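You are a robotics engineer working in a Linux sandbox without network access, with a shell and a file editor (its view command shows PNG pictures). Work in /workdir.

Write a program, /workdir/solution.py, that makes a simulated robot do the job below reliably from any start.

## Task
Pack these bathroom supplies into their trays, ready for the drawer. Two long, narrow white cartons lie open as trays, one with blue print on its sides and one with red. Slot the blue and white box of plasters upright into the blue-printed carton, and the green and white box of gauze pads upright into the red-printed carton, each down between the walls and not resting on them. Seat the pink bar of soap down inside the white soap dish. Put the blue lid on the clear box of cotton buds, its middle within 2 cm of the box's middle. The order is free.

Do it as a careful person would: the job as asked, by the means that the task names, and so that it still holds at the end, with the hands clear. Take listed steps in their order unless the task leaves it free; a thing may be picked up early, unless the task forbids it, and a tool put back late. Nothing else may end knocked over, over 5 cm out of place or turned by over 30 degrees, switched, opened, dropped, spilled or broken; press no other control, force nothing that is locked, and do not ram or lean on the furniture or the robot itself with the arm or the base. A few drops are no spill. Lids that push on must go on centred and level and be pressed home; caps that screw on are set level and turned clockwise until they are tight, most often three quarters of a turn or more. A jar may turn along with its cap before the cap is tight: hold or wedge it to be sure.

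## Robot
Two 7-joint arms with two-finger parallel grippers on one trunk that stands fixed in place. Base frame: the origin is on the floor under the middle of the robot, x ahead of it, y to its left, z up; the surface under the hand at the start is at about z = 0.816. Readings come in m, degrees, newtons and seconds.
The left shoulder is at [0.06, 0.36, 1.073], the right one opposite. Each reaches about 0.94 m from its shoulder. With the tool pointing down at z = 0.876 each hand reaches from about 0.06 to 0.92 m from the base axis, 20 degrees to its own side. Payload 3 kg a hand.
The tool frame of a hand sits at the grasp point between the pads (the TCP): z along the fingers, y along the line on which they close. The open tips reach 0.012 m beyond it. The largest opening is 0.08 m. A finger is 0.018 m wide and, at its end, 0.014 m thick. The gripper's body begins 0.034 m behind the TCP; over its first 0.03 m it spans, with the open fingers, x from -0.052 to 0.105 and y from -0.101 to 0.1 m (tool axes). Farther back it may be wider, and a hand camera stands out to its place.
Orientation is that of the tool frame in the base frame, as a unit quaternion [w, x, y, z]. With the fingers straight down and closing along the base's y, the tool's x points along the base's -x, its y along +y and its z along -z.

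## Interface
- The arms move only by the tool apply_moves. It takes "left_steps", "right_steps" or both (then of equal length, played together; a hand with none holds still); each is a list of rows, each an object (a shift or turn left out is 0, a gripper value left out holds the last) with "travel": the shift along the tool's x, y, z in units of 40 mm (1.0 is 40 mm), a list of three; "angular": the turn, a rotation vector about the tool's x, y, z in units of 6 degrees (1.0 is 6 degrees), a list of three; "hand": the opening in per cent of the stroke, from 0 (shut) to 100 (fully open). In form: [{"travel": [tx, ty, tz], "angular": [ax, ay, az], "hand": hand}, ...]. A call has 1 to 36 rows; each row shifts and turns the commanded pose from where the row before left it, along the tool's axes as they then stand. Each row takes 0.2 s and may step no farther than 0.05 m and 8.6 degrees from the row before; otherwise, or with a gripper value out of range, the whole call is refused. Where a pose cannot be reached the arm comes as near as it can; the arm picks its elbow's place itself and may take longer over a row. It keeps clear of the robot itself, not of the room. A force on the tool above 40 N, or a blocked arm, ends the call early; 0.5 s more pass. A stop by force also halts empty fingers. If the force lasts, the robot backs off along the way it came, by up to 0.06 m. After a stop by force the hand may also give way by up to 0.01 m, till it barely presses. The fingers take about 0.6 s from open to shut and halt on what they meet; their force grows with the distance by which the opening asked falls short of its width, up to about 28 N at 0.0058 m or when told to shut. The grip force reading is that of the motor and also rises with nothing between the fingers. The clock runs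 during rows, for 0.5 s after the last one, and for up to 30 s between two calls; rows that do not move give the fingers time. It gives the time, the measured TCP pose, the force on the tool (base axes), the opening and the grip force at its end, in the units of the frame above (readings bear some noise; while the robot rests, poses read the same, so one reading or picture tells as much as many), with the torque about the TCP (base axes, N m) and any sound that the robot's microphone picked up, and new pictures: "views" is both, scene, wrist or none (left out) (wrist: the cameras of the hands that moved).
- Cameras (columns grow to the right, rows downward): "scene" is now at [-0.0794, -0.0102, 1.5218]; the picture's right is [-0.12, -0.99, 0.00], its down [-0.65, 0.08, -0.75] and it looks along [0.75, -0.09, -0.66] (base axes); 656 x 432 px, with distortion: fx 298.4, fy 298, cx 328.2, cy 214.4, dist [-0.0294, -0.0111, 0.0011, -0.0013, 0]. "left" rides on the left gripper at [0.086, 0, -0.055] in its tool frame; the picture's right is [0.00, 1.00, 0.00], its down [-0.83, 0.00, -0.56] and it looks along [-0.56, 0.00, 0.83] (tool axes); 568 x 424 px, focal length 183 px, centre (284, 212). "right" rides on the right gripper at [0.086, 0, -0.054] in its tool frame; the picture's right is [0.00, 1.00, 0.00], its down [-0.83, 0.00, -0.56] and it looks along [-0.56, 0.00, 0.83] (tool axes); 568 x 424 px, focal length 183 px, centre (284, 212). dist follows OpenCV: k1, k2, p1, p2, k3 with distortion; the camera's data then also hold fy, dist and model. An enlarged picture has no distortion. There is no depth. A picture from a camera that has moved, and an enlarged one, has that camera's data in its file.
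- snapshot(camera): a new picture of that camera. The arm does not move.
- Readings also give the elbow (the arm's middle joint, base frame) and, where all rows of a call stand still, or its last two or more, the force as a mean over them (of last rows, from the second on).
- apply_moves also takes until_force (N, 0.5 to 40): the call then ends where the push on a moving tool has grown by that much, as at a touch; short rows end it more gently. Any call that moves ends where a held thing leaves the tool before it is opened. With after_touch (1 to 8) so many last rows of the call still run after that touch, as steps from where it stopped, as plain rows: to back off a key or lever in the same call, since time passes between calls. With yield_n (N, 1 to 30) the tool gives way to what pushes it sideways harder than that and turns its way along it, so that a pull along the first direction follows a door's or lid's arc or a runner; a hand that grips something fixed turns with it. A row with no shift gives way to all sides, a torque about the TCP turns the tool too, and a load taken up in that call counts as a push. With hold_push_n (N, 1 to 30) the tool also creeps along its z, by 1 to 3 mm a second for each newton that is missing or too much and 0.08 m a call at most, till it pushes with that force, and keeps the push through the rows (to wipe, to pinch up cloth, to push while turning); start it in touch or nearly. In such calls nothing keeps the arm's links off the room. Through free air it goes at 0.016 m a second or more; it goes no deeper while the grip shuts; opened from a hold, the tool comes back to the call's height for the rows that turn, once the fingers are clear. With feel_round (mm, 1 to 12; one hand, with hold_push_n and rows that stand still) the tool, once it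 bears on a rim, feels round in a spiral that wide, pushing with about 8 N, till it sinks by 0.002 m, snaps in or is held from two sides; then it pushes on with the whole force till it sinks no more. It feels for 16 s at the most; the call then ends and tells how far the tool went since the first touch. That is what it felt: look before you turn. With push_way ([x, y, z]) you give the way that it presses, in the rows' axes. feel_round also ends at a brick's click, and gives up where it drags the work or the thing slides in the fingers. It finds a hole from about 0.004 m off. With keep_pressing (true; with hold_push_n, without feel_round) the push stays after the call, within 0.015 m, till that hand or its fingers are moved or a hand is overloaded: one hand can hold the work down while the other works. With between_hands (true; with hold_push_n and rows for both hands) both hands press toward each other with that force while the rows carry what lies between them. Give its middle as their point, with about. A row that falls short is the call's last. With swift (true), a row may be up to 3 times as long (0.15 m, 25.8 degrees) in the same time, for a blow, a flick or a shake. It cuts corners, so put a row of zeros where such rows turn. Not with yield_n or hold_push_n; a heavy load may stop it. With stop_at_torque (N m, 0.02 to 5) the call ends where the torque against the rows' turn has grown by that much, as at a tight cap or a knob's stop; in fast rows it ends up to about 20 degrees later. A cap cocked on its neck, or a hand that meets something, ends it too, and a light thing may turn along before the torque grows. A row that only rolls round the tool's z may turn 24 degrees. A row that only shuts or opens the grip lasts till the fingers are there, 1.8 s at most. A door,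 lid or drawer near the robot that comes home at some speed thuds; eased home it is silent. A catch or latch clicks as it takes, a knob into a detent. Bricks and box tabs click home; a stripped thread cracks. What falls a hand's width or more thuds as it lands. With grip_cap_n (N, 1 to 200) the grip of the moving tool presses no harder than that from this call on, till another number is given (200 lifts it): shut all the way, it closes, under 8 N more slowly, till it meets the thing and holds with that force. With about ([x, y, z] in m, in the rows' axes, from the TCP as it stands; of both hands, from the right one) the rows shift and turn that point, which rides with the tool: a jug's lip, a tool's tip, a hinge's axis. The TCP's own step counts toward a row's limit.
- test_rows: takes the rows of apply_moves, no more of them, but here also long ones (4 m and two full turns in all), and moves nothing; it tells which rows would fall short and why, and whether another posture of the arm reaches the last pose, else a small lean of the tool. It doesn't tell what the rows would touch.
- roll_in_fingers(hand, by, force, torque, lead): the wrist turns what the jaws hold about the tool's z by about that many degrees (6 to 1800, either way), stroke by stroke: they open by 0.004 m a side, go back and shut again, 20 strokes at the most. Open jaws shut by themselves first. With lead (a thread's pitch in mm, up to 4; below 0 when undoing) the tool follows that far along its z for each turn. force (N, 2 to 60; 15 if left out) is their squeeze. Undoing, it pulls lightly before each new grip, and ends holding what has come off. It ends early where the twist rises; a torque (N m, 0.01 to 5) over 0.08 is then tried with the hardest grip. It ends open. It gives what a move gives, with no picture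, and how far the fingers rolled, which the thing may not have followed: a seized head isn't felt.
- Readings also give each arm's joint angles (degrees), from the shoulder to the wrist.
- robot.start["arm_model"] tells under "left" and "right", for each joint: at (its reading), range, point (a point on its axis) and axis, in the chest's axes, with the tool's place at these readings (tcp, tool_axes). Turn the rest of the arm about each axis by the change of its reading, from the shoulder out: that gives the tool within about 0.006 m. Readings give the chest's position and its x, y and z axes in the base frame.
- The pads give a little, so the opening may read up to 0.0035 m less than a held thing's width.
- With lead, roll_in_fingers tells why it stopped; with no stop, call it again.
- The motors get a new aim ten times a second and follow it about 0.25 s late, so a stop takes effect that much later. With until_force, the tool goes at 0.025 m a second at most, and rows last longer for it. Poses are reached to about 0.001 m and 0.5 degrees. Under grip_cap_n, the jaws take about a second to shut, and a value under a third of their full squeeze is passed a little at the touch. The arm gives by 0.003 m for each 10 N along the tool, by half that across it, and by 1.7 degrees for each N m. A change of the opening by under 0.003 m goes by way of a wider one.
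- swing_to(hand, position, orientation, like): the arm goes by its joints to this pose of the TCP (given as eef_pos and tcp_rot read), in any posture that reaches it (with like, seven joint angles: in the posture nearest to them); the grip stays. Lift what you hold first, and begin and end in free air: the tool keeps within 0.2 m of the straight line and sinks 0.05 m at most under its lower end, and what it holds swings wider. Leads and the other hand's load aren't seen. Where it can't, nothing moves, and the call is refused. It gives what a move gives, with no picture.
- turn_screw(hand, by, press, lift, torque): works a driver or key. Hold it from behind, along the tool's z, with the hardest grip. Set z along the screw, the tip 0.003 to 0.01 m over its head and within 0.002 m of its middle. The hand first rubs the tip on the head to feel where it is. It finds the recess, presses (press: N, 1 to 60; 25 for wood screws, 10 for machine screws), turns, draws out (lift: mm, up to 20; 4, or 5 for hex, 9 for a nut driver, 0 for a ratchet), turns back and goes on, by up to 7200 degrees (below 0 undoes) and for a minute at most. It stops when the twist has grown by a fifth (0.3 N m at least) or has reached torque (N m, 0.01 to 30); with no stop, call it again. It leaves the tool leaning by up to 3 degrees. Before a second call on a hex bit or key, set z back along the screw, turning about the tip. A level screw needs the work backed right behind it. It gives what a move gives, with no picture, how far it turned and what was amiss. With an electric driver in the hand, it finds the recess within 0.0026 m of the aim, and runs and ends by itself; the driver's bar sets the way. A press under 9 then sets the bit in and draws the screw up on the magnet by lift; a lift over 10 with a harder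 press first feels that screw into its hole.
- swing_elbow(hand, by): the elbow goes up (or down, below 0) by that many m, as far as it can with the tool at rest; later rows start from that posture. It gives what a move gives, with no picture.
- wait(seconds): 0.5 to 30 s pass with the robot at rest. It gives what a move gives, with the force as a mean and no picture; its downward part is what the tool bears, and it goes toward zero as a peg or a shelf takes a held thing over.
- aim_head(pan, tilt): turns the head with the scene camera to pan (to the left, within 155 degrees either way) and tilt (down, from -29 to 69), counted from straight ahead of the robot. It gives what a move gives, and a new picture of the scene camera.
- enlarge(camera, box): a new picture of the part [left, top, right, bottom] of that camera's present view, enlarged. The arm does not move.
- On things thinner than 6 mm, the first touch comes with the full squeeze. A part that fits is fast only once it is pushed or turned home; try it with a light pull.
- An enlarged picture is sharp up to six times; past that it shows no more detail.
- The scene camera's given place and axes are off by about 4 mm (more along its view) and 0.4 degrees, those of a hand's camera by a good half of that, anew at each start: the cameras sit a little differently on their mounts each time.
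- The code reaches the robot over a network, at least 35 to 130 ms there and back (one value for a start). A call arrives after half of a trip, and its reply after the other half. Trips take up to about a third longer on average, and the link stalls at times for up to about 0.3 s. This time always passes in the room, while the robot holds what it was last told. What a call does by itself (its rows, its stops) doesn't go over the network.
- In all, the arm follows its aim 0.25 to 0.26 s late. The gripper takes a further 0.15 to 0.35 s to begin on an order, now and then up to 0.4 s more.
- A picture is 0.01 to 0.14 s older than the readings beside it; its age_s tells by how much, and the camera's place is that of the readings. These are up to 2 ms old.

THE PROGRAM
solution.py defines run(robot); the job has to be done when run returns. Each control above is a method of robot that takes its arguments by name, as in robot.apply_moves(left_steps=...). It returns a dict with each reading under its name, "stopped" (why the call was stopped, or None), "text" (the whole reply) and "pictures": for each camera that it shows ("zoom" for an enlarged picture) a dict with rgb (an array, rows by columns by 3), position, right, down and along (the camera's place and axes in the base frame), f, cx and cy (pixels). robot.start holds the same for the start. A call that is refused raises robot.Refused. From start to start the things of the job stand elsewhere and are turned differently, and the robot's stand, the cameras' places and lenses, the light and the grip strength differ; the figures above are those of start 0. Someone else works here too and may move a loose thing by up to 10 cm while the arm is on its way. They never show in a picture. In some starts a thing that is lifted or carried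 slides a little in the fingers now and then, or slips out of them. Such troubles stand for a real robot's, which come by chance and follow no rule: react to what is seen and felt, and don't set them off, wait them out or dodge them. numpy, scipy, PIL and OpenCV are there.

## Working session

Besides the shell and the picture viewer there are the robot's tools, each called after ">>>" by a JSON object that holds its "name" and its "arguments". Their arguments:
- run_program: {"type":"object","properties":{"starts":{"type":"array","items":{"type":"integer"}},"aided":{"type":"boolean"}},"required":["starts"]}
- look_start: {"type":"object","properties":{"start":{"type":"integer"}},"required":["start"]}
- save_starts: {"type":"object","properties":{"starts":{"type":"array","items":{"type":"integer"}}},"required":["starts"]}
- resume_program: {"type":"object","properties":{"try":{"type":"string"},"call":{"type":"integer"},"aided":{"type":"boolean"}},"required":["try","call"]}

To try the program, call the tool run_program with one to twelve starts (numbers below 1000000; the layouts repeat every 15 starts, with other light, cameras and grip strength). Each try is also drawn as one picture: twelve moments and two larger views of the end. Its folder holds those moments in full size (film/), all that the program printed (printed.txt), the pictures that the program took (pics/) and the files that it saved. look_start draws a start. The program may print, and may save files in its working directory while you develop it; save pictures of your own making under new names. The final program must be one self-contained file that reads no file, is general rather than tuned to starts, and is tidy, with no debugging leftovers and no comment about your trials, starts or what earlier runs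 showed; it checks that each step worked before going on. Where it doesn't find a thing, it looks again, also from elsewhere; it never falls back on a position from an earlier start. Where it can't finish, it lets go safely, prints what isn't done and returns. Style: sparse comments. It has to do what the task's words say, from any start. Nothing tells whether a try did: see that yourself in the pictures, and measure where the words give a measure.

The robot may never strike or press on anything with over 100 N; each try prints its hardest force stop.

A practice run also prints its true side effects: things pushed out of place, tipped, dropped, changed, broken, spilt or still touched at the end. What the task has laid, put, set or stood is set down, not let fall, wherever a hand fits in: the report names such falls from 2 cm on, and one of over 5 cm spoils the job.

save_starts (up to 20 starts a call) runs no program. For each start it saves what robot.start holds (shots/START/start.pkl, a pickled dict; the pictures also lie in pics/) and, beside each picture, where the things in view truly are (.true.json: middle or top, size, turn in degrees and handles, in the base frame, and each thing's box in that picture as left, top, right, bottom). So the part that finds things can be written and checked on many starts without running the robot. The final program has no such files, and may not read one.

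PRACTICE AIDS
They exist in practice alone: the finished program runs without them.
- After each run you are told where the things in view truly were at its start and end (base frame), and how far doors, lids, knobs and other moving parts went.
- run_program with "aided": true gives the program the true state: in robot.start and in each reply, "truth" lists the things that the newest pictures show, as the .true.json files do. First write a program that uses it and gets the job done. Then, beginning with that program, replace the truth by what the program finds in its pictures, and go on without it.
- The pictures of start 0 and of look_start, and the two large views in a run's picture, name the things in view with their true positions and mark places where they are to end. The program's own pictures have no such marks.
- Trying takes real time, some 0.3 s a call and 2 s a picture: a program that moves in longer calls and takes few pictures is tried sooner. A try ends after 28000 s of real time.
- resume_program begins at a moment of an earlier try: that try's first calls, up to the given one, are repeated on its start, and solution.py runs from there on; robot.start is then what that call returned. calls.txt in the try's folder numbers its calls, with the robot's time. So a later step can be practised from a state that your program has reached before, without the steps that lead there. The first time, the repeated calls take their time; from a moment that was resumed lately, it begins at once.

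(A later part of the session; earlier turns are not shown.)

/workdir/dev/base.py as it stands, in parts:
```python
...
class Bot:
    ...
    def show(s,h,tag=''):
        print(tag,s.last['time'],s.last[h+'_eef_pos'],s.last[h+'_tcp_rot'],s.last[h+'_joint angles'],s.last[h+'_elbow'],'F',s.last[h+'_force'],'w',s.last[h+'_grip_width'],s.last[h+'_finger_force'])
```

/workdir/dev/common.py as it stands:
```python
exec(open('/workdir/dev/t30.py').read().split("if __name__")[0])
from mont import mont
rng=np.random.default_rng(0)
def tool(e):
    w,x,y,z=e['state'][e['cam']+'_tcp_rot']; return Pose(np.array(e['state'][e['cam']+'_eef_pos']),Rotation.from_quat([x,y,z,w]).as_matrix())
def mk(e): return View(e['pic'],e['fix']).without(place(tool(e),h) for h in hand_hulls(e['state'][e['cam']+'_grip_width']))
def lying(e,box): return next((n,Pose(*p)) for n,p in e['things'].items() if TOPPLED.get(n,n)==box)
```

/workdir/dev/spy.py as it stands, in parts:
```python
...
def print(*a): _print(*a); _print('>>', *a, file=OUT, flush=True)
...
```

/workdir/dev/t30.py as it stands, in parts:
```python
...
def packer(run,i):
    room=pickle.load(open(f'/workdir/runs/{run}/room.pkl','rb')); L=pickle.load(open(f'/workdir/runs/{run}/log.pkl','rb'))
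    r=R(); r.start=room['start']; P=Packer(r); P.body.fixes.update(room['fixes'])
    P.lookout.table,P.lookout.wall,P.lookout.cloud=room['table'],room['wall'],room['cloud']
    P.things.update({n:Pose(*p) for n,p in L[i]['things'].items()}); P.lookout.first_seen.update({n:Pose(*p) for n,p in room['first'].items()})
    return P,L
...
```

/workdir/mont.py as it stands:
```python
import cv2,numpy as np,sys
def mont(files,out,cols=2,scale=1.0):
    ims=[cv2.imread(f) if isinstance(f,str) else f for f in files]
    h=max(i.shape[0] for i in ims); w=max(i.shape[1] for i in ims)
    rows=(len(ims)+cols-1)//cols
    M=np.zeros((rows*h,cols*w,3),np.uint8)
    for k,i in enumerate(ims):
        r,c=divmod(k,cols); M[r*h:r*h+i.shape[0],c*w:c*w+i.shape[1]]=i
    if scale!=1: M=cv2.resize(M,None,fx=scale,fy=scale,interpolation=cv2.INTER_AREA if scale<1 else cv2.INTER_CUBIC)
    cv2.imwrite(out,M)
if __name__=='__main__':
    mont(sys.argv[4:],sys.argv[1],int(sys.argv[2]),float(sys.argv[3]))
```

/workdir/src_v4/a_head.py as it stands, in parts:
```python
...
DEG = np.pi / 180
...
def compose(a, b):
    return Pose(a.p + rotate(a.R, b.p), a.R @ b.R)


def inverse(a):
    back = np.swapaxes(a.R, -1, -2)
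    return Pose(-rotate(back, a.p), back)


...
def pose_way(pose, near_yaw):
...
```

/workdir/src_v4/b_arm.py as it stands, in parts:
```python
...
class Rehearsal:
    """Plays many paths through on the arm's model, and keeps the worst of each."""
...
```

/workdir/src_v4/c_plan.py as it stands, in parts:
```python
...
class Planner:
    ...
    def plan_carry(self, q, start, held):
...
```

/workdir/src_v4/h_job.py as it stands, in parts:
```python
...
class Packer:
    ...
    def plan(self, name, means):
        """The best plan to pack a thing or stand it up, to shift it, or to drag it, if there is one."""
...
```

```bash
cd /workdir; sed -n '/scan #/,$p' runs/039_start22/out.txt | grep -E "soap|dish|check_home|drag|finger" | cut -c1-200 | head -50; echo; sed -n '/scan #/,$p' runs/039_start15/out.txt | head -28 | cut -c1-200
```

```text
  plan #39 c72 PLAN pack soap right cost 5.2 gap 27 grasp [ 9.1 -2.8 -0.5] [4.1 0. ] askew 0 lean [ 9.5 -0.8] tilt [-15.   -8.3] creep [0. 0.] 
   DROP soap row 8 of 15 [0.8821, -0.1204, 0.9252]
>> The soap: the right hand did not arrive (the held thing left the tool (dev)).
  inspect #46 c95 soap [827. -91. 831.] err [ 0.7 -0.8 -0.2] 0.2 tilt 0/2 fit 0.73/1.00 |  0.26/1.00 0.73/1.00
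  inspect #47 c97 dish [ 891. -126.  828.] err [-0.3  1.  -0.2] -0.4 tilt 0/0 fit 0.69/0.74 |  0.36/0.68 0.29/0.69
  verify #47 c97 soap UNDONE t 167.7 
  plan #47 c97 PLAN pack soap NONE 
  plan #55 c123 PLAN pack soap NONE 
  check_home #62 c140  0.73/0.24
  plan #64 c152 PLAN pack soap right cost 15.0 gap 20 grasp [-1.9 10.   0.6] [10.3  0. ] askew 0 lean [-3.  -9.7] tilt [-24.    1.6] creep [0. 0.] 
   MOVED dish [0.892, -0.126, 0.828] 66.0 -> [0.888, -0.125, 0.828] 64.0 None at pick soap 308.3
   MOVED dish [0.886, -0.125, 0.828] 63.0 -> [0.886, -0.125, 0.832] 63.0 7 at pick soap 309.9
   MOVED dish [0.886, -0.125, 0.832] 63.0 -> [0.886, -0.125, 0.828] 63.0 None at check_hold soap 309.9
   MOVED dish [0.886, -0.125, 0.828] 63.0 -> [0.886, -0.125, 0.832] 63.0 7 at check_hold soap 309.9
   MOVED dish [0.886, -0.125, 0.832] 63.0 -> [0.887, -0.123, 0.828] 63.0 None at carry soap 312.8
   MOVED dish [0.887, -0.123, 0.828] 63.0 -> [0.887, -0.123, 0.911] 63.0 9 at carry soap 312.8
   MOVED dish [0.887, -0.123, 0.911] 63.0 -> [0.887, -0.123, 0.828] 63.0 None at check_hold soap 312.8
   MOVED dish [0.887, -0.123, 0.828] 63.0 -> [0.887, -0.123, 0.911] 63.0 9 at check_hold soap 312.8
   MOVED dish [0.887, -0.123, 0.911] 63.0 -> [0.942, -0.156, 0.828] 66.0 None at carry soap 316.0
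   MOVED dish [0.942, -0.156, 0.828] 66.0 -> [0.942, -0.156, 0.926] 66.0 6 at carry soap 316.0
   MOVED dish [0.942, -0.156, 0.926] 66.0 -> [0.942, -0.156, 0.828] 66.0 None at check_hold soap 316.0
   MOVED dish [0.942, -0.156, 0.828] 66.0 -> [0.942, -0.156, 0.926] 66.0 6 at check_hold soap 316.0
   MOVED dish [0.942, -0.156, 0.926] 66.0 -> [0.942, -0.156, 0.828] 66.0 None at check_home dish 316.0
   MOVED dish [0.942, -0.156, 0.828] 66.0 -> [0.942, -0.156, 0.926] 66.0 6 at check_home dish 316.0
  check_home failed #71 call 168: the dish is not where it was ['0.02/0.38']
>> The soap: the dish is not where it was.
   MOVED dish [0.942, -0.156, 0.926] 66.0 -> [0.941, -0.155, 0.828] 66.0 None at carry soap 318.6
   MOVED dish [0.941, -0.155, 0.828] 66.0 -> [0.941, -0.155, 0.928] 66.0 6 at carry soap 318.6
   MOVED dish [0.941, -0.155, 0.928] 66.0 -> [0.663, -0.17, 0.828] -76.0 None at carry soap 325.3
   MOVED dish [0.663, -0.17, 0.828] -76.0 -> [0.663, -0.17, 0.865] -76.0 16 at carry soap 325.3
   MOVED dish [0.663, -0.17, 0.865] -76.0 -> [0.638, -0.176, 0.828] -82.0 None at put_back soap 328.3
   MOVED dish [0.638, -0.176, 0.828] -82.0 -> [0.638, -0.176, 0.832] -82.0 0 at put_back soap 328.3
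   MOVED soap [0.72, -0.16, 0.842] 103.0 -> [0.721, -0.159, 0.839] 99.0 32 at release soap 330.6
   MOVED dish [0.638, -0.176, 0.832] -82.0 -> [0.638, -0.176, 0.828] -82.0 None at release soap 330.6
   MOVED dish [0.638, -0.176, 0.828] -82.0 -> [0.638, -0.176, 0.832] -82.0 0 at release soap 330.6
   MOVED soap [0.721, -0.159, 0.839] 99.0 -> [0.734, -0.157, 0.831] 100.0 0 at withdraw soap 332.8
   MOVED dish [0.638, -0.176, 0.832] -82.0 -> [0.638, -0.176, 0.828] -82.0 None at withdraw soap 332.8
   MOVED dish [0.638, -0.176, 0.828] -82.0 -> [0.638, -0.176, 0.832] -82.0 0 at withdraw soap 332.8
   MOVED dish [0.638, -0.176, 0.832] -82.0 -> [0.638, -0.176, 0.828] -82.0 None at withdraw soap 335.8
   MOVED dish [0.638, -0.176, 0.828] -82.0 -> [0.638, -0.176, 0.832] -82.0 0 at withdraw soap 335.8
   MOVED dish [0.638, -0.176, 0.832] -82.0 -> [0.638, -0.176, 0.828] -82.0 None at withdraw soap 337.6
   MOVED dish [0.638, -0.176, 0.828] -82.0 -> [0.638, -0.176, 0.832] -82.0 0 at withdraw soap 337.6
   MOVED dish [0.638, -0.176, 0.832] -82.0 -> [0.638, -0.176, 0.828] -82.0 None at withdraw soap 341.3
   MOVED dish [0.638, -0.176, 0.828] -82.0 -> [0.638, -0.176, 0.832] -82.0 0 at inspect soap 345.4
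   MOVED dish [0.638, -0.176, 0.832] -82.0 -> [0.638, -0.176, 0.828] -82.0 None at inspect soap 345.4
   MOVED dish [0.638, -0.176, 0.828] -82.0 -> [0.638, -0.176, 0.832] -82.0 0 at inspect soap 345.4
   MOVED dish [0.638, -0.176, 0.832] -82.0 -> [0.638, -0.176, 0.828] -82.0 None at inspect soap 347.3
   MOVED dish [0.638, -0.176, 0.828] -82.0 -> [0.638, -0.176, 0.832] -82.0 0 at inspect soap 347.3
   MOVED dish [0.638, -0.176, 0.832] -82.0 -> [0.638, -0.176, 0.828] -82.0 None at inspect soap 347.3
   MOVED dish [0.638, -0.176, 0.828] -82.0 -> [0.638, -0.176, 0.832] -82.0 0 at inspect soap 347.3

  scan #39 c72 wall 1.054 35388 
  plan #39 c72 PLAN pack soap right cost 1.8 gap 27 grasp [ 3.2  0.5 -0.1] [2.6 0. ] askew 0 lean [-3.2  0.4] tilt [-2.8  1.2] creep [0. 0.] 
  track #40 c76 err [-0.6 -0.8  0.2] 0.6 tilt 0/0 0.72/1.00
  track #41 c78 err [-0.3 -0.8  0.2] 0.7 tilt 0/0 0.70/1.00
  pick #42 c82 w 0.0544 t 135.1 0.61/0.66
  check_hold #43 c83 err [ 0.1 -0.3  0.7] 0.7 tilt 0/0 held [2.2 0.  6.1] 0.52/0.67 0.56/0.67
  check_hold #44 c85 err [ 0.9 -0.1  0.7] 0.7 tilt 0/0 held [2.2 0.  6.1] 0.57/0.67 0.62/0.67
   DROP soap row 6 of 14 [0.8195, -0.1154, 0.9109]
>> The soap: the right hand did not arrive (the held thing left the tool (dev)).
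  inspect #45 c93 soap NONE [ 834. -108.  840.] err [ 18.6 154.6   9.2] -84.9 tilt 0/180 fit 0.01/1.00 |  0.00/1.00 0.01/1.00
  inspect #48 c99 soap [ 678. -103.  831.] err [0.1 0.4 0.2] 0.5 tilt 0/180 fit 0.73/1.00 |  0.73/1.00 0.73/1.00
  inspect #49 c101 dish [ 824. -117.  828.] err [ 0.  -0.3  0.2] 0.1 tilt 0/0 fit 0.74/1.00 |  0.44/1.00 0.34/1.00
  verify #49 c101 soap UNDONE t 164.1 
  plan #49 c101 PLAN pack soap right cost 0.9 gap 28 grasp [-3.9 -0.6  0.5] [-2.2  0. ] askew 0 lean [-3.8 -1. ] tilt [-3.2  0.6] creep [0. 0.] 
   MOVED soap [0.678, -0.103, 0.831] -85.0 -> [0.717, -0.169, 0.831] -83.0 180 at pick soap 174.9
  track failed #50 call 105: it is not where it was ['0.03/1.00']
  pick failed #50 call 105: it is not where it was ['0.03/1.00']
>> The soap: it is not where it was.
  inspect #52 c113 soap [ 717. -169.  831.] err [ 0.3 -0.5  0.2] -2.2 tilt 0/180 fit 0.74/0.86 |  0.30/0.91 0.74/0.86
  inspect #53 c115 dish [ 824. -117.  828.] err [ 0.2 -0.1  0.2] -0.0 tilt 0/0 fit 0.74/1.00 |  0.44/1.00 0.44/0.92
  verify #53 c115 soap UNDONE t 194.2 
  plan #53 c115 PLAN pack soap right cost 3.4 gap 26 grasp [-18.9  -0.4   5.1] [10.  0.] askew 0 lean [-18.6  -3.6] tilt [-1.1 -0.5] creep [0. 0.] 
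  track #54 c119 err [-0.9 -0.2  0.2] -0.9 tilt 0/180 0.77/1.00
  track #55 c121 err [-1.3 -0.1  0.2] -0.9 tilt 0/180 0.74/1.00
  pick #56 c125 w 0.0544 t 215.4 0.57/0.67
  check_hold #57 c126 err [ 6.1 -0.1 -2.1] 1.7 tilt 5/178 held [-11.9  -0.2  13.3] 0.59/0.69 0.65/0.67
  check_hold #58 c128 err [ 5.6 -0.3 -1.8] 1.7 tilt 5/178 held [-11.9  -0.2  13.3] 0.66/0.67 0.68/0.63
  check_hold #59 c130 err [ 5.6 -0.5 -2.5] 1.1 tilt 1/174 held [-11.9  -0.2  13.3] 0.57/0.67 0.59/0.64
```

```bash
cd /workdir && sed -n '/DROP gauze/,/gauze DONE/p' runs/039_start21/out.txt | grep -vE "block|track|check_hold" | cut -c1-190; sed -n '/PLAN pack gauze/,/DROP gauze/p' runs/039_start26/out.txt | cut -c1-190
```

```text
   DROP gauze row 1 of 15 [0.4432, -0.0395, 0.9575]
>> The gauze: the right hand did not arrive (the held thing left the tool (dev)).
  inspect #71 c175 gauze NONE [448. -32. 868.] err [  8.  -61.2  39.2] -88.9 tilt 0/90 fit 0.32/1.00 |  0.32/1.00 0.31/1.00
  inspect_toppled #78 c190 gauze lying back up [501.  -0. 829.] err [-0.2  0.7  0.1] -0.7 tilt 88/90 fit 0.92/1.00 |  0.92/1.00 0.92/1.00
  verify #78 c190 gauze UNDONE t 339.4 
  plan #78 c190 PLAN pack gauze lying back up right cost 4.1 gap 20 grasp [-12.6  -8.9   0. ] [ 3.4 -0.1] askew 2 lean [-4.8 30.8] tilt [0. 0.] creep [0. 0.] 
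  pick #81 c200 w 0.071 t 365.2 0.80/0.94
     unsound right gap 34.3 grip 21.1 strain 0.13 miss 6.31 toll 0.24
     unsound right gap 34.3 grip 26.7 strain 0.29 miss 12.28 toll 0.24
>> The gauze lying back up: there is no clear way to carry it.
  inspect_toppled #84 c211 gauze lying front up [501.  -0. 829.] err [0.4 0.7 0.3] -0.9 tilt 87/90 fit 0.92/1.00 |  0.92/1.00 0.92/1.00
  verify #84 c211 gauze UNDONE t 385.7 
  plan #84 c211 PLAN pack gauze lying front up right cost 3.2 gap 21 grasp [-12.9  -0.4   0. ] [2.6 1.1] askew 3 lean [-11.2  26.4] tilt [0. 0.] creep [0. 0.] 
  pick #87 c221 w 0.073 t 412.9 0.85/0.97
     unsound right gap 26.3 grip 25.8 strain 0.08 miss 12.48 toll 0.67
     unsound right gap 30.1 grip 20.4 strain 0.21 miss 16.32 toll 0.61
>> The gauze lying front up: there is no clear way to carry it.
  inspect_toppled #91 c234 gauze lying back up [501.  -1. 828.] err [-0.8  0.9 -0.7] -1.2 tilt 89/90 fit 0.93/1.00 |  0.93/1.00 0.93/1.00
  verify #91 c234 gauze UNDONE t 443.1 
  plan #91 c234 PLAN pack gauze lying back up right cost 4.2 gap 20 grasp [-13.7  -9.    0. ] [2.6 0.1] askew 1 lean [-4.5 30.9] tilt [0. 0.] creep [0. 0.] 
  pick #94 c244 w 0.0705 t 473.1 0.81/0.94
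     unsound right gap 31.5 grip 21.1 strain 0.15 miss 2.84 toll 0.21
     unsound right gap 31.5 grip 26.3 strain 0.14 miss 9.62 toll 0.21
>> The gauze lying back up: there is no clear way to carry it.
  inspect_toppled #98 c257 gauze lying back up [501.  -2. 829.] err [-0.2  0.2 -0.3] -1.0 tilt 88/90 fit 0.93/1.00 |  0.93/1.00 0.93/1.00
  verify #98 c257 gauze UNDONE t 500.6 
  plan #98 c257 PLAN pack gauze lying back up left cost 4.1 gap 21 grasp [-12.6   7.    0. ] [4.1 0.1] askew 2 lean [-18.4  25.6] tilt [0. 0.] creep [0. 0.] 
  pick failed #100 call 265: a finger met something on the way down []
>> The gauze lying back up: a finger met something on the way down.
  inspect_toppled #102 c273 gauze lying front up [501.  -3. 829.] err [-0.4  0.4  0.3] -0.5 tilt 89/90 fit 0.93/1.00 |  0.93/1.00 0.93/1.00
  verify #102 c273 gauze UNDONE t 545.8 
  plan #102 c273 PLAN pack gauze lying front up right cost 4.1 gap 20 grasp [-13.5  -9.3   0. ] [2.4 0.3] askew 2 lean [-4.5 30.8] tilt [0. 0.] creep [0. 0.] 
  pick #105 c283 w 0.0707 t 570.8 0.81/0.94
  inspect #110 c299 gauze [350. 139. 868.] err [-0.2 -0.6  0.2] 0.4 tilt 0/0 fit 0.80/1.00 |  0.80/1.00 0.80/1.00
  inspect #111 c302 red carton [ 469. -147.  835.] err [-2.5 -1.3 -0.3] 0.4 tilt 0/0 fit 0.68/1.00 |  0.59/1.00 0.58/1.00
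  verify #111 c302 gauze UNDONE t 612.7 
  plan #111 c302 PLAN pack gauze left cost 0.6 gap 36 grasp [1. 0. 0.] [0. 0.] askew 0 lean [1.  0.3] tilt [0. 0.] creep [  77. -100.] 
  pick #114 c313 w 0.0254 t 644.5 0.61/0.92
  check_home #118 c319  0.57/0.31
  lower #118 c321 True miss [ 1.5 -1.6 -1.3] 
  inspect #120 c330 gauze [ 469. -149.  871.] err [-0.1 -0.5  0.2] 0.6 tilt 0/0 fit 0.85/1.00 |  0.85/1.00 0.02/1.00
  inspect #121 c332 red carton [ 470. -148.  835.] err [-1.6  0.2 -0.3] -0.5 tilt 0/0 fit 0.66/0.53 |  0.51/0.55 0.31/0.75
  verify #121 c332 gauze DONE t 682.1 
  plan #74 c182 PLAN pack gauze right cost 1.0 gap 27 grasp [-4.1  0.   0. ] [0. 0.] askew 0 lean [2.  3.6] tilt [0. 0.] creep [ 51.2 -79.3] 
  track #75 c186 err [ 0.4 -0.3  0.1] 0.3 tilt 0/0 0.82/1.00
  track #76 c188 err [ 0.4 -0.2  0.1] 0.2 tilt 0/0 0.80/1.00
  pick #77 c192 w 0.025 t 370.7 0.60/0.81
  check_hold #78 c193 err [-0.1  0.1 -0.1] -0.5 tilt 0/0 held [ 2.3  0.  31.4] 0.94/0.81 0.94/0.81
  check_hold failed #79 call 195: it has shifted in the fingers ['0.23/0.81', '0.24/0.81']
>> The gauze: it has shifted in the fingers.
   DROP gauze row 0 of 4 [0.4239, -0.0133, 0.9557]
  plan #87 c218 PLAN pack gauze lying front up right cost 0.9 gap 29 grasp [-0.9  1.4  0. ] [2.1 1.6] askew 2 lean [  2.4 -42.5] tilt [0. 0.] creep [0. 0.] 
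  track #88 c222 err [0.5 0.2 2.6] 0.1 tilt 86/90 0.93/1.00
  track #89 c224 err [0.2 0.7 2.1] 0.2 tilt 87/90 0.92/1.00
  pick #90 c228 w 0.0717 t 443.2 0.91/0.96
  check_hold #91 c229 err [ 1.6 -0.1  2.3] 0.5 tilt 87/90 held [19.1 -0.  27.8] 0.95/0.95 0.96/0.95
  check_hold #92 c231 err [ 1.6 -0.2  1.8] 0.5 tilt 87/90 held [19.1 -0.  27.8] 0.95/0.95 0.95/0.95
  check_hold #93 c233 err [ 1.6 -0.3  1.6] -5.1 tilt 1/3 held [19.1 -0.  27.8] 0.93/0.95 0.93/0.95
   MOVED gauze [0.374, 0.067, 0.869] -14.0 -> [0.372, 0.064, 0.868] -14.0 0 at release gauze lying front up 458.7
  inspect #95 c244 gauze [372.  64. 868.] err [ 0.3 -0.2  0.1] 0.3 tilt 0/0 fit 0.82/1.00 |  0.82/1.00 0.82/1.00
  inspect #96 c247 red carton [ 469. -248.  835.] err [-1.5 -0.7 -0.4] 0.5 tilt 0/0 fit 0.69/1.00 |  0.61/1.00 0.60/1.00
  verify #96 c247 gauze UNDONE t 485.6 
  plan #96 c247 PLAN pack gauze left cost 4.7 gap 14 grasp [5.9 0.  0. ] [0. 0.] askew 0 lean [1.4 5.8] tilt [0. 0.] creep [ 53.5 -48.7] 
  track #97 c252 err [ 0.1 -0.8  0.1] 0.2 tilt 0/0 0.83/1.00
  track #98 c254 err [ 0.4 -1.   0.1] 0.2 tilt 0/0 0.82/1.00
  pick #99 c258 w 0.0256 t 517.6 0.67/0.81
  check_hold #100 c259 err [ 1.2 -0.7  0.4] 0.2 tilt 0/1 held [-3.3  0.  31.3] 0.94/0.79 0.94/0.79
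  check_hold #101 c261 err [ 1.2 -0.3  0.9] -0.1 tilt 7/7 held [-3.3  0.  31.3] 0.91/0.79 0.91/0.79
  check_hold #102 c263 err [ 1.7 -0.   0.3] 0.4 tilt 0/0 held [-3.3  0.  31.3] 0.89/0.79 0.89/0.79
  check_home #103 c264  0.61/0.31
  lower #103 c266 True miss [1.4 0.8 0.8] 
  inspect #105 c275 gauze [ 471. -246.  871.] err [ 0.  -0.2  0.1] 0.5 tilt 0/0 fit 0.86/1.00 |  0.86/1.00 0.03/1.00
  inspect #106 c277 red carton [ 471. -248.  835.] err [-1.7  0.5 -0.4] -0.5 tilt 0/0 fit 0.70/0.55 |  0.51/0.55 0.31/0.75
  verify #106 c277 gauze DONE t 560.8 
  plan #106 c277 PLAN pack plasters left cost 0.5 gap 50 grasp [-0.4  0.   0. ] [0. 0.] askew 0 lean [-0.3  0.2] tilt [0. 0.] creep [ 34.5 -27.8] 
  track #107 c282 err [ 0.5 -0.5  0.1] 0.1 tilt 0/0 0.84/1.00
  track #108 c284 err [ 0.3 -0.6  0.1] -0.2 tilt 0/0 0.83/1.00
  pick #109 c288 w 0.0251 t 587.1 0.33/0.98
  check_hold #110 c289 err [ 0.6 -0.4  1. ] 0.1 tilt 0/0 held [ 0.2  0.  31.5] 0.91/0.83 0.92/0.83
  check_hold #111 c291 err [ 0.5 -0.3  0.7] -0.5 tilt 0/0 held [ 0.2  0.  31.5] 0.73/0.83 0.73/0.83
   DROP plasters row 6 of 12 [0.4717, 0.0301, 0.9543]
>> The plasters: the left hand did not arrive (the held thing left the tool (dev)).
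   MOVED plasters [0.473, 0.058, 0.904] -104.0 -> [0.479, 0.058, 0.901] -103.0 18 at release plasters 597.5
   MOVED plasters [0.479, 0.058, 0.901] -103.0 -> [0.521, 0.065, 0.852] -90.0 118 at withdraw plasters 599.8
  inspect #113 c301 plasters NONE [490.  67. 868.] err [ -2.3 -30.8  16.1] 0.1 tilt 0/118 fit 0.34/1.00 |  0.34/1.00 0.33/1.00
     block #118 plasters 250 0.29 err [-3.5  3.3  9.6] -6.4 tilt 46/118
     block #118 plasters lying back up 250 0.67 err [ 0.9  3.  -0.5] 0.5 tilt 117/118
     block #118 plasters lying right up 250 0.35 err [-17.4   4.5  15.3] -88.6 tilt 82/118
  inspect_toppled #120 c317 plasters lying front up [520.  65. 851.] err [-0.3  0.3 -1.1] 0.6 tilt 117/118 fit 0.86/1.00 |  0.44/1.00 0.86/1.00
  verify #120 c317 plasters UNDONE t 642.0 
  plan #120 c317 PLAN pack plasters lying front up left cost 8.1 gap 16 grasp [-23.1  -0.2   0. ] [3.7 5. ] askew 27 lean [-0.4 48.4] tilt [0. 0.] creep [0. 0.] 
  track #121 c321 err [-0.6 -0.8 -0.6] 0.9 tilt 117/118 0.92/1.00
  track #122 c323 err [-0.5 -0.8 -1.2] 0.9 tilt 117/118 0.91/1.00
  pick #123 c327 w 0.0703 t 666.4 0.90/0.94
  check_hold #124 c328 err [ 0.4 -0.  -0. ] 0.9 tilt 117/118 held [28.5 -0.  22.2] 0.95/0.94 0.95/0.94
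  check_hold #125 c330 err [ 0.5 -0.6 -0.4] 0.9 tilt 117/118 held [28.5 -0.  22.2] 0.95/0.94 0.95/0.94
  check_hold #126 c332 err [ 0.8 -0.2 -0.4] -1.3 tilt 0/1 held [28.5 -0.  22.2] 0.93/0.94 0.94/0.94
  inspect #128 c343 plasters [397. 186. 868.] err [0.5 0.2 0.1] -0.5 tilt 0/0 fit 0.86/1.00 |  0.86/1.00 0.86/1.00
  inspect #129 c346 blue carton [471.  30. 835.] err [ 0.3  0.6 -0.4] -0.1 tilt 0/0 fit 0.84/1.00 |  0.72/1.00 0.68/1.00
  verify #129 c346 plasters UNDONE t 706.1 
  plan #129 c346 PLAN pack plasters left cost 0.5 gap 50 grasp [0.3 0.  0. ] [0. 0.] askew 0 lean [0.  0.3] tilt [0. 0.] creep [67.2  0.5] 
  track #130 c351 err [0.1 0.9 0.1] -0.1 tilt 0/0 0.84/1.00
  track #131 c353 err [-0.1  1.   0.1] -0.1 tilt 0/0 0.83/1.00
  pick #132 c357 w 0.0252 t 734.7 0.69/0.83
  check_hold #133 c358 err [-2.   0.6 -1.3] -0.3 tilt 0/1 held [-0.2  0.  31.5] 0.92/0.83 0.93/0.83
  check_hold #134 c360 err [-2.  0. -2.] -0.5 tilt 0/0 held [-0.2  0.  31.5] 0.90/0.83 0.91/0.83
  check_hold #135 c362 err [-2.2 -0.2 -2.2] -0.2 tilt 0/1 held [-0.2  0.  31.5] 0.91/0.83 0.92/0.83
  check_home #136 c363  0.75/0.33
  lower #136 c365 True miss [-1.   1.9 -1.6] 
  inspect #138 c374 plasters [470.  34. 871.] err [0.9 0.2 0.1] -0.4 tilt 0/0 fit 0.85/1.00 |  0.85/1.00 0.85/1.00
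  inspect #139 c376 blue carton [471.  30. 835.] err [ 0.4  0.8 -0.4] -0.1 tilt 0/0 fit 0.88/0.53 |  0.54/0.54 0.62/0.55
  verify #139 c376 plasters DONE t 775.6 
  inspect #141 c380 lid [ 386. -116.  840.] err [ 0.   0.3 -0.4] -0.4 tilt 0/0 fit 0.82/1.00 |  0.82/1.00 0.82/1.00
  verify #141 c380 lid DONE t 780.2 
  inspect #143 c384 gauze [ 471. -246.  871.] err [-0.2 -0.3  0.1] 0.5 tilt 0/0 fit 0.86/1.00 |  0.86/1.00 0.86/1.00
  inspect #144 c386 red carton [ 471. -249.  835.] err [-1.3  0.5 -0.4] -0.6 tilt 0/0 fit 0.69/0.55 |  0.50/0.55 0.28/0.75
  verify #144 c386 gauze DONE t 791.4 
  inspect #146 c390 soap [ 850. -145.  840.] err [ 0.9 -0.9 -0.4] -0.7 tilt 0/0 fit 0.72/1.00 |  0.72/1.00 0.72/1.00
  inspect #147 c392 dish [ 851. -144.  828.] err [ 0.  -0.5 -0.4] -0.1 tilt 0/0 fit 0.92/0.66 |  0.44/0.72 0.39/0.71
  verify #147 c392 soap DONE t 798.6 
>> soap -> dish: done
>> lid -> bud box: done
>> gauze -> red carton: done
>> plasters -> blue carton: done
END t 801.4 cpu 178 pics 148 calls 393
```

```bash
cd /workdir && grep -E "pick #6[5-9]|check_hold #(6[89]|70)" runs/039_start22/out.txt | cut -c1-150; grep -h "pick #" runs/03[789]_*/out.txt | awk '$5>0.05 && $5<0.065 {printf "%s ", $5}'; echo; cat dev/vlog.py; python3 dev/vlog.py runs/039_start26 3 0.7 77 78 79 109 110 111
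cat > /tmp/x.py <<'E'
exec(open('/workdir/dev/common.py').read())
P,L=packer('039_start21',78); pl=P.plan('gauze','pack'); print(show(pl))
e=L[82]; q=np.radians(e['state']['right_joint angles']); T=tool(e); held=compose(inverse(T),pl.thing); start=pose_way(T,np.pi)
old=Rehearsal.follow
def follow(s,a,b,*r):
    old(s,a,b,*r)
    if len(s.q)==1: print('   ',(b-a)[0,:3]*1e3,(b-a)[0,3:]/DEG,s.q[0]/DEG,'%.1f'%(s.miss[0]*1e3))
Rehearsal.follow=follow
print(q/DEG)
for k in range(3):
    try: pl.plan_carry(q,start,held); print('ok')
    except Setback as s: print(s)
E
python3 /tmp/x.py
```

```text
  pick #67 c162 w 0.0581 t 309.9 0.42/0.72
  check_hold #68 c163 err [-0.9  1.2  1. ] -0.9 tilt 9/1 held [10.5  0.   7.2] 0.33/0.70 0.40/0.70
  check_hold #69 c165 err [-1.1  1.4  2.1] -0.9 tilt 9/2 held [10.5  0.   7.2] 0.31/0.70 0.39/0.70
  check_hold #70 c167 err [-1.   1.1  2. ] -0.0 tilt 24/12 held [10.5  0.   7.2] 0.30/0.70 0.40/0.72
0.0542 0.0541 0.0554 0.0551 0.0539 0.0544 0.0552 0.0542 0.0534 0.0536 0.0544 0.054 0.0542 0.0544 0.0541 0.054 0.0544 0.0544 0.0546 0.0543 0.0581 0.0543 0.0546 0.054 0.0542 0.0544 0.0544 
import sys,pickle; sys.path.insert(0,'.')
from mont import mont
import cv2
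L=pickle.load(open(sys.argv[1]+'/log.pkl','rb'))
if len(sys.argv)<3:
    for i,e in enumerate(L): print(i,e['tag'],end=' | ')
else:
    ims=[]
    for i in sys.argv[4:]:
        e=L[int(i)]; im=e['pic']['rgb'][...,::-1].copy(); cv2.putText(im,f"{i} {e['tag']}",(3,14),0,0.5,(0,255,255)); ims.append(im)
    mont(ims,'view/a.png',int(sys.argv[2]),float(sys.argv[3]))Traceback (most recent call last):
  File "/tmp/x.py", line 2, in <module>
    P,L=packer('039_start21',78); pl=P.plan('gauze','pack'); print(show(pl))
                                     ~~~~~~^^^^^^^^^^^^^^^^
  File "<string>", line 1590, in plan
KeyError: None
```

View /workdir/view/a.png

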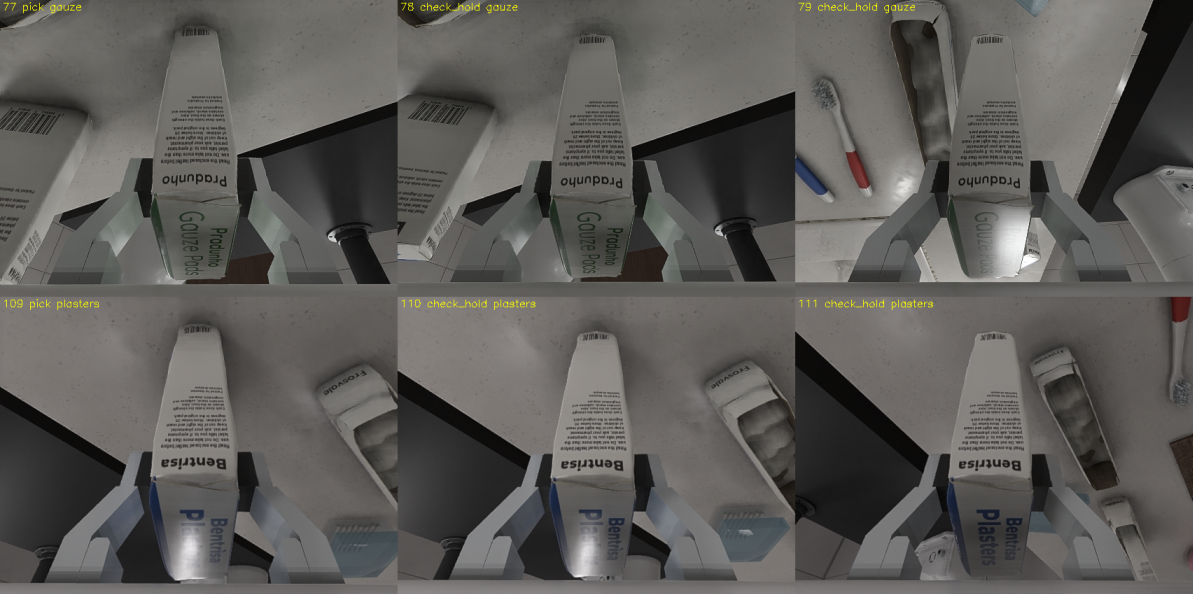

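```bash
cd /workdir && sed -i "s/packer('039_start21',78)/packer('039_start21',79)/" /tmp/x.py && python3 /tmp/x.py
```

```text
gauze lying back up right cost 3.8 gap 20 askew 2 lean [-11.2  27.1] grasp [-13.4  -0.7   0. ] [3.8 2.8]
[28.5 45.9  9.6 82.3  1.  84.7 12.9]
    [ 0.   0.  82.1] [0. 0. 0.] [28.  39.4 10.2 80.7  1.8 92.7 13.4] 0.0
    [-103.5   65.8    0. ] [  2.5  33.7 -40. ] [ 30.9  11.2  19.4 136.7  14.3  11.1   9.2] 0.0
    [-93.5  55.3   0. ] [  0.6   2.5 -40. ] [139.7  51.8 -74.6 147.   -6.2 -19.5  68.6] 18.4
    [0. 0. 0.] [0. 0. 0.] [141.5  51.4 -74.5 145.5  -5.8 -15.5  68.9] 18.4
    [  0.   0. -25.] [0. 0. 0.] [138.9  54.6 -70.8 144.7  -4.6 -17.7  70.9] 18.4
    [ 0.   0.  82.1] [0. 0. 0.] [28.  39.4 10.2 80.7  1.8 92.7 13.4] 0.0
    [-111.    73.2    0. ] [  3.2  35.3 -42.9] [ 33.   11.4  18.7 138.5  11.6   5.8  12.1] 0.1
    [-85.9  47.9   0. ] [  0.    0.9 -37. ] [140.   43.1 -72.2 146.9  12.  -20.9  47. ] 44.3
    [0. 0. 0.] [0. 0. 0.] [140.2  48.7 -68.8 145.1  15.  -15.7  49.8] 44.3
    [  0.   0. -25.] [0. 0. 0.] [137.1  51.3 -64.7 144.2  15.6 -18.   51.8] 44.3
there is no clear way to carry it
    [ 0.   0.  82.1] [0. 0. 0.] [28.  39.4 10.2 80.7  1.8 92.7 13.4] 0.0
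    [-109.2   74.5    0. ] [  4.1  35.9 -42.6] [ 31.9  11.8  19.9 138.1  13.8   5.6   9. ] 0.0
    [-87.5  46.2   0. ] [  0.4   1.5 -36.8] [138.3  43.  -66.6 146.3  24.8 -23.1  35.8] 37.0
    [0. 0. 0.] [0. 0. 0.] [137.7  45.8 -64.3 144.5  26.3 -17.9  37.3] 37.0
    [  0.   0. -25.] [0. 0. 0.] [134.   48.1 -59.9 143.6  26.3 -20.4  39.3] 37.0
    [ 0.   0.  82.1] [0. 0. 0.] [28.  39.4 10.2 80.7  1.8 92.7 13.4] 0.0
    [-109.2   74.5    0. ] [  3.3  35.9 -42.6] [ 32.   11.8  19.8 138.   13.9   5.6   9.7] 0.0
    [-87.5  46.2   0. ] [  1.2   1.5 -36.8] [138.4  43.  -66.7 146.3  24.5 -23.   36.2] 37.0
    [0. 0. 0.] [0. 0. 0.] [137.8  45.8 -64.4 144.5  25.9 -17.9  37.6] 37.0
    [  0.   0. -25.] [0. 0. 0.] [134.1  48.2 -60.  143.6  26.  -20.4  39.7] 37.0
there is no clear way to carry it
    [ 0.   0.  82.1] [0. 0. 0.] [28.  39.4 10.2 80.7  1.8 92.7 13.4] 0.0
    [-109.2   74.5    0. ] [  3.2  35.9 -42.6] [ 32.   11.8  19.8 138.   13.9   5.6   9.8] 0.0
    [-87.5  46.2   0. ] [  1.3   1.5 -36.8] [138.4  43.  -66.7 146.3  24.4 -23.   36.2] 37.1
    [0. 0. 0.] [0. 0. 0.] [137.8  45.8 -64.4 144.5  25.9 -17.9  37.6] 37.1
    [  0.   0. -25.] [0. 0. 0.] [134.1  48.2 -60.  143.6  25.9 -20.4  39.7] 37.1
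    [ 0.   0.  82.1] [0. 0. 0.] [28.  39.4 10.2 80.7  1.8 92.7 13.4] 0.0
    [-111.1   74.5    0. ] [  3.2  35.9 -41.6] [ 31.2  11.7  20.9 137.8  16.1   6.8   7.9] 0.0
    [-85.6  46.2   0. ] [  1.3   1.5 -37.8] [139.2  41.3 -67.9 146.4  24.8 -23.4  34.4] 49.9
    [0. 0. 0.] [0. 0. 0.] [137.6  45.7 -64.1 144.4  26.8 -18.   36.8] 49.9
    [  0.   0. -25.] [0. 0. 0.] [133.9  48.  -59.7 143.5  26.8 -20.5  38.8] 49.9
there is no clear way to carry it
```

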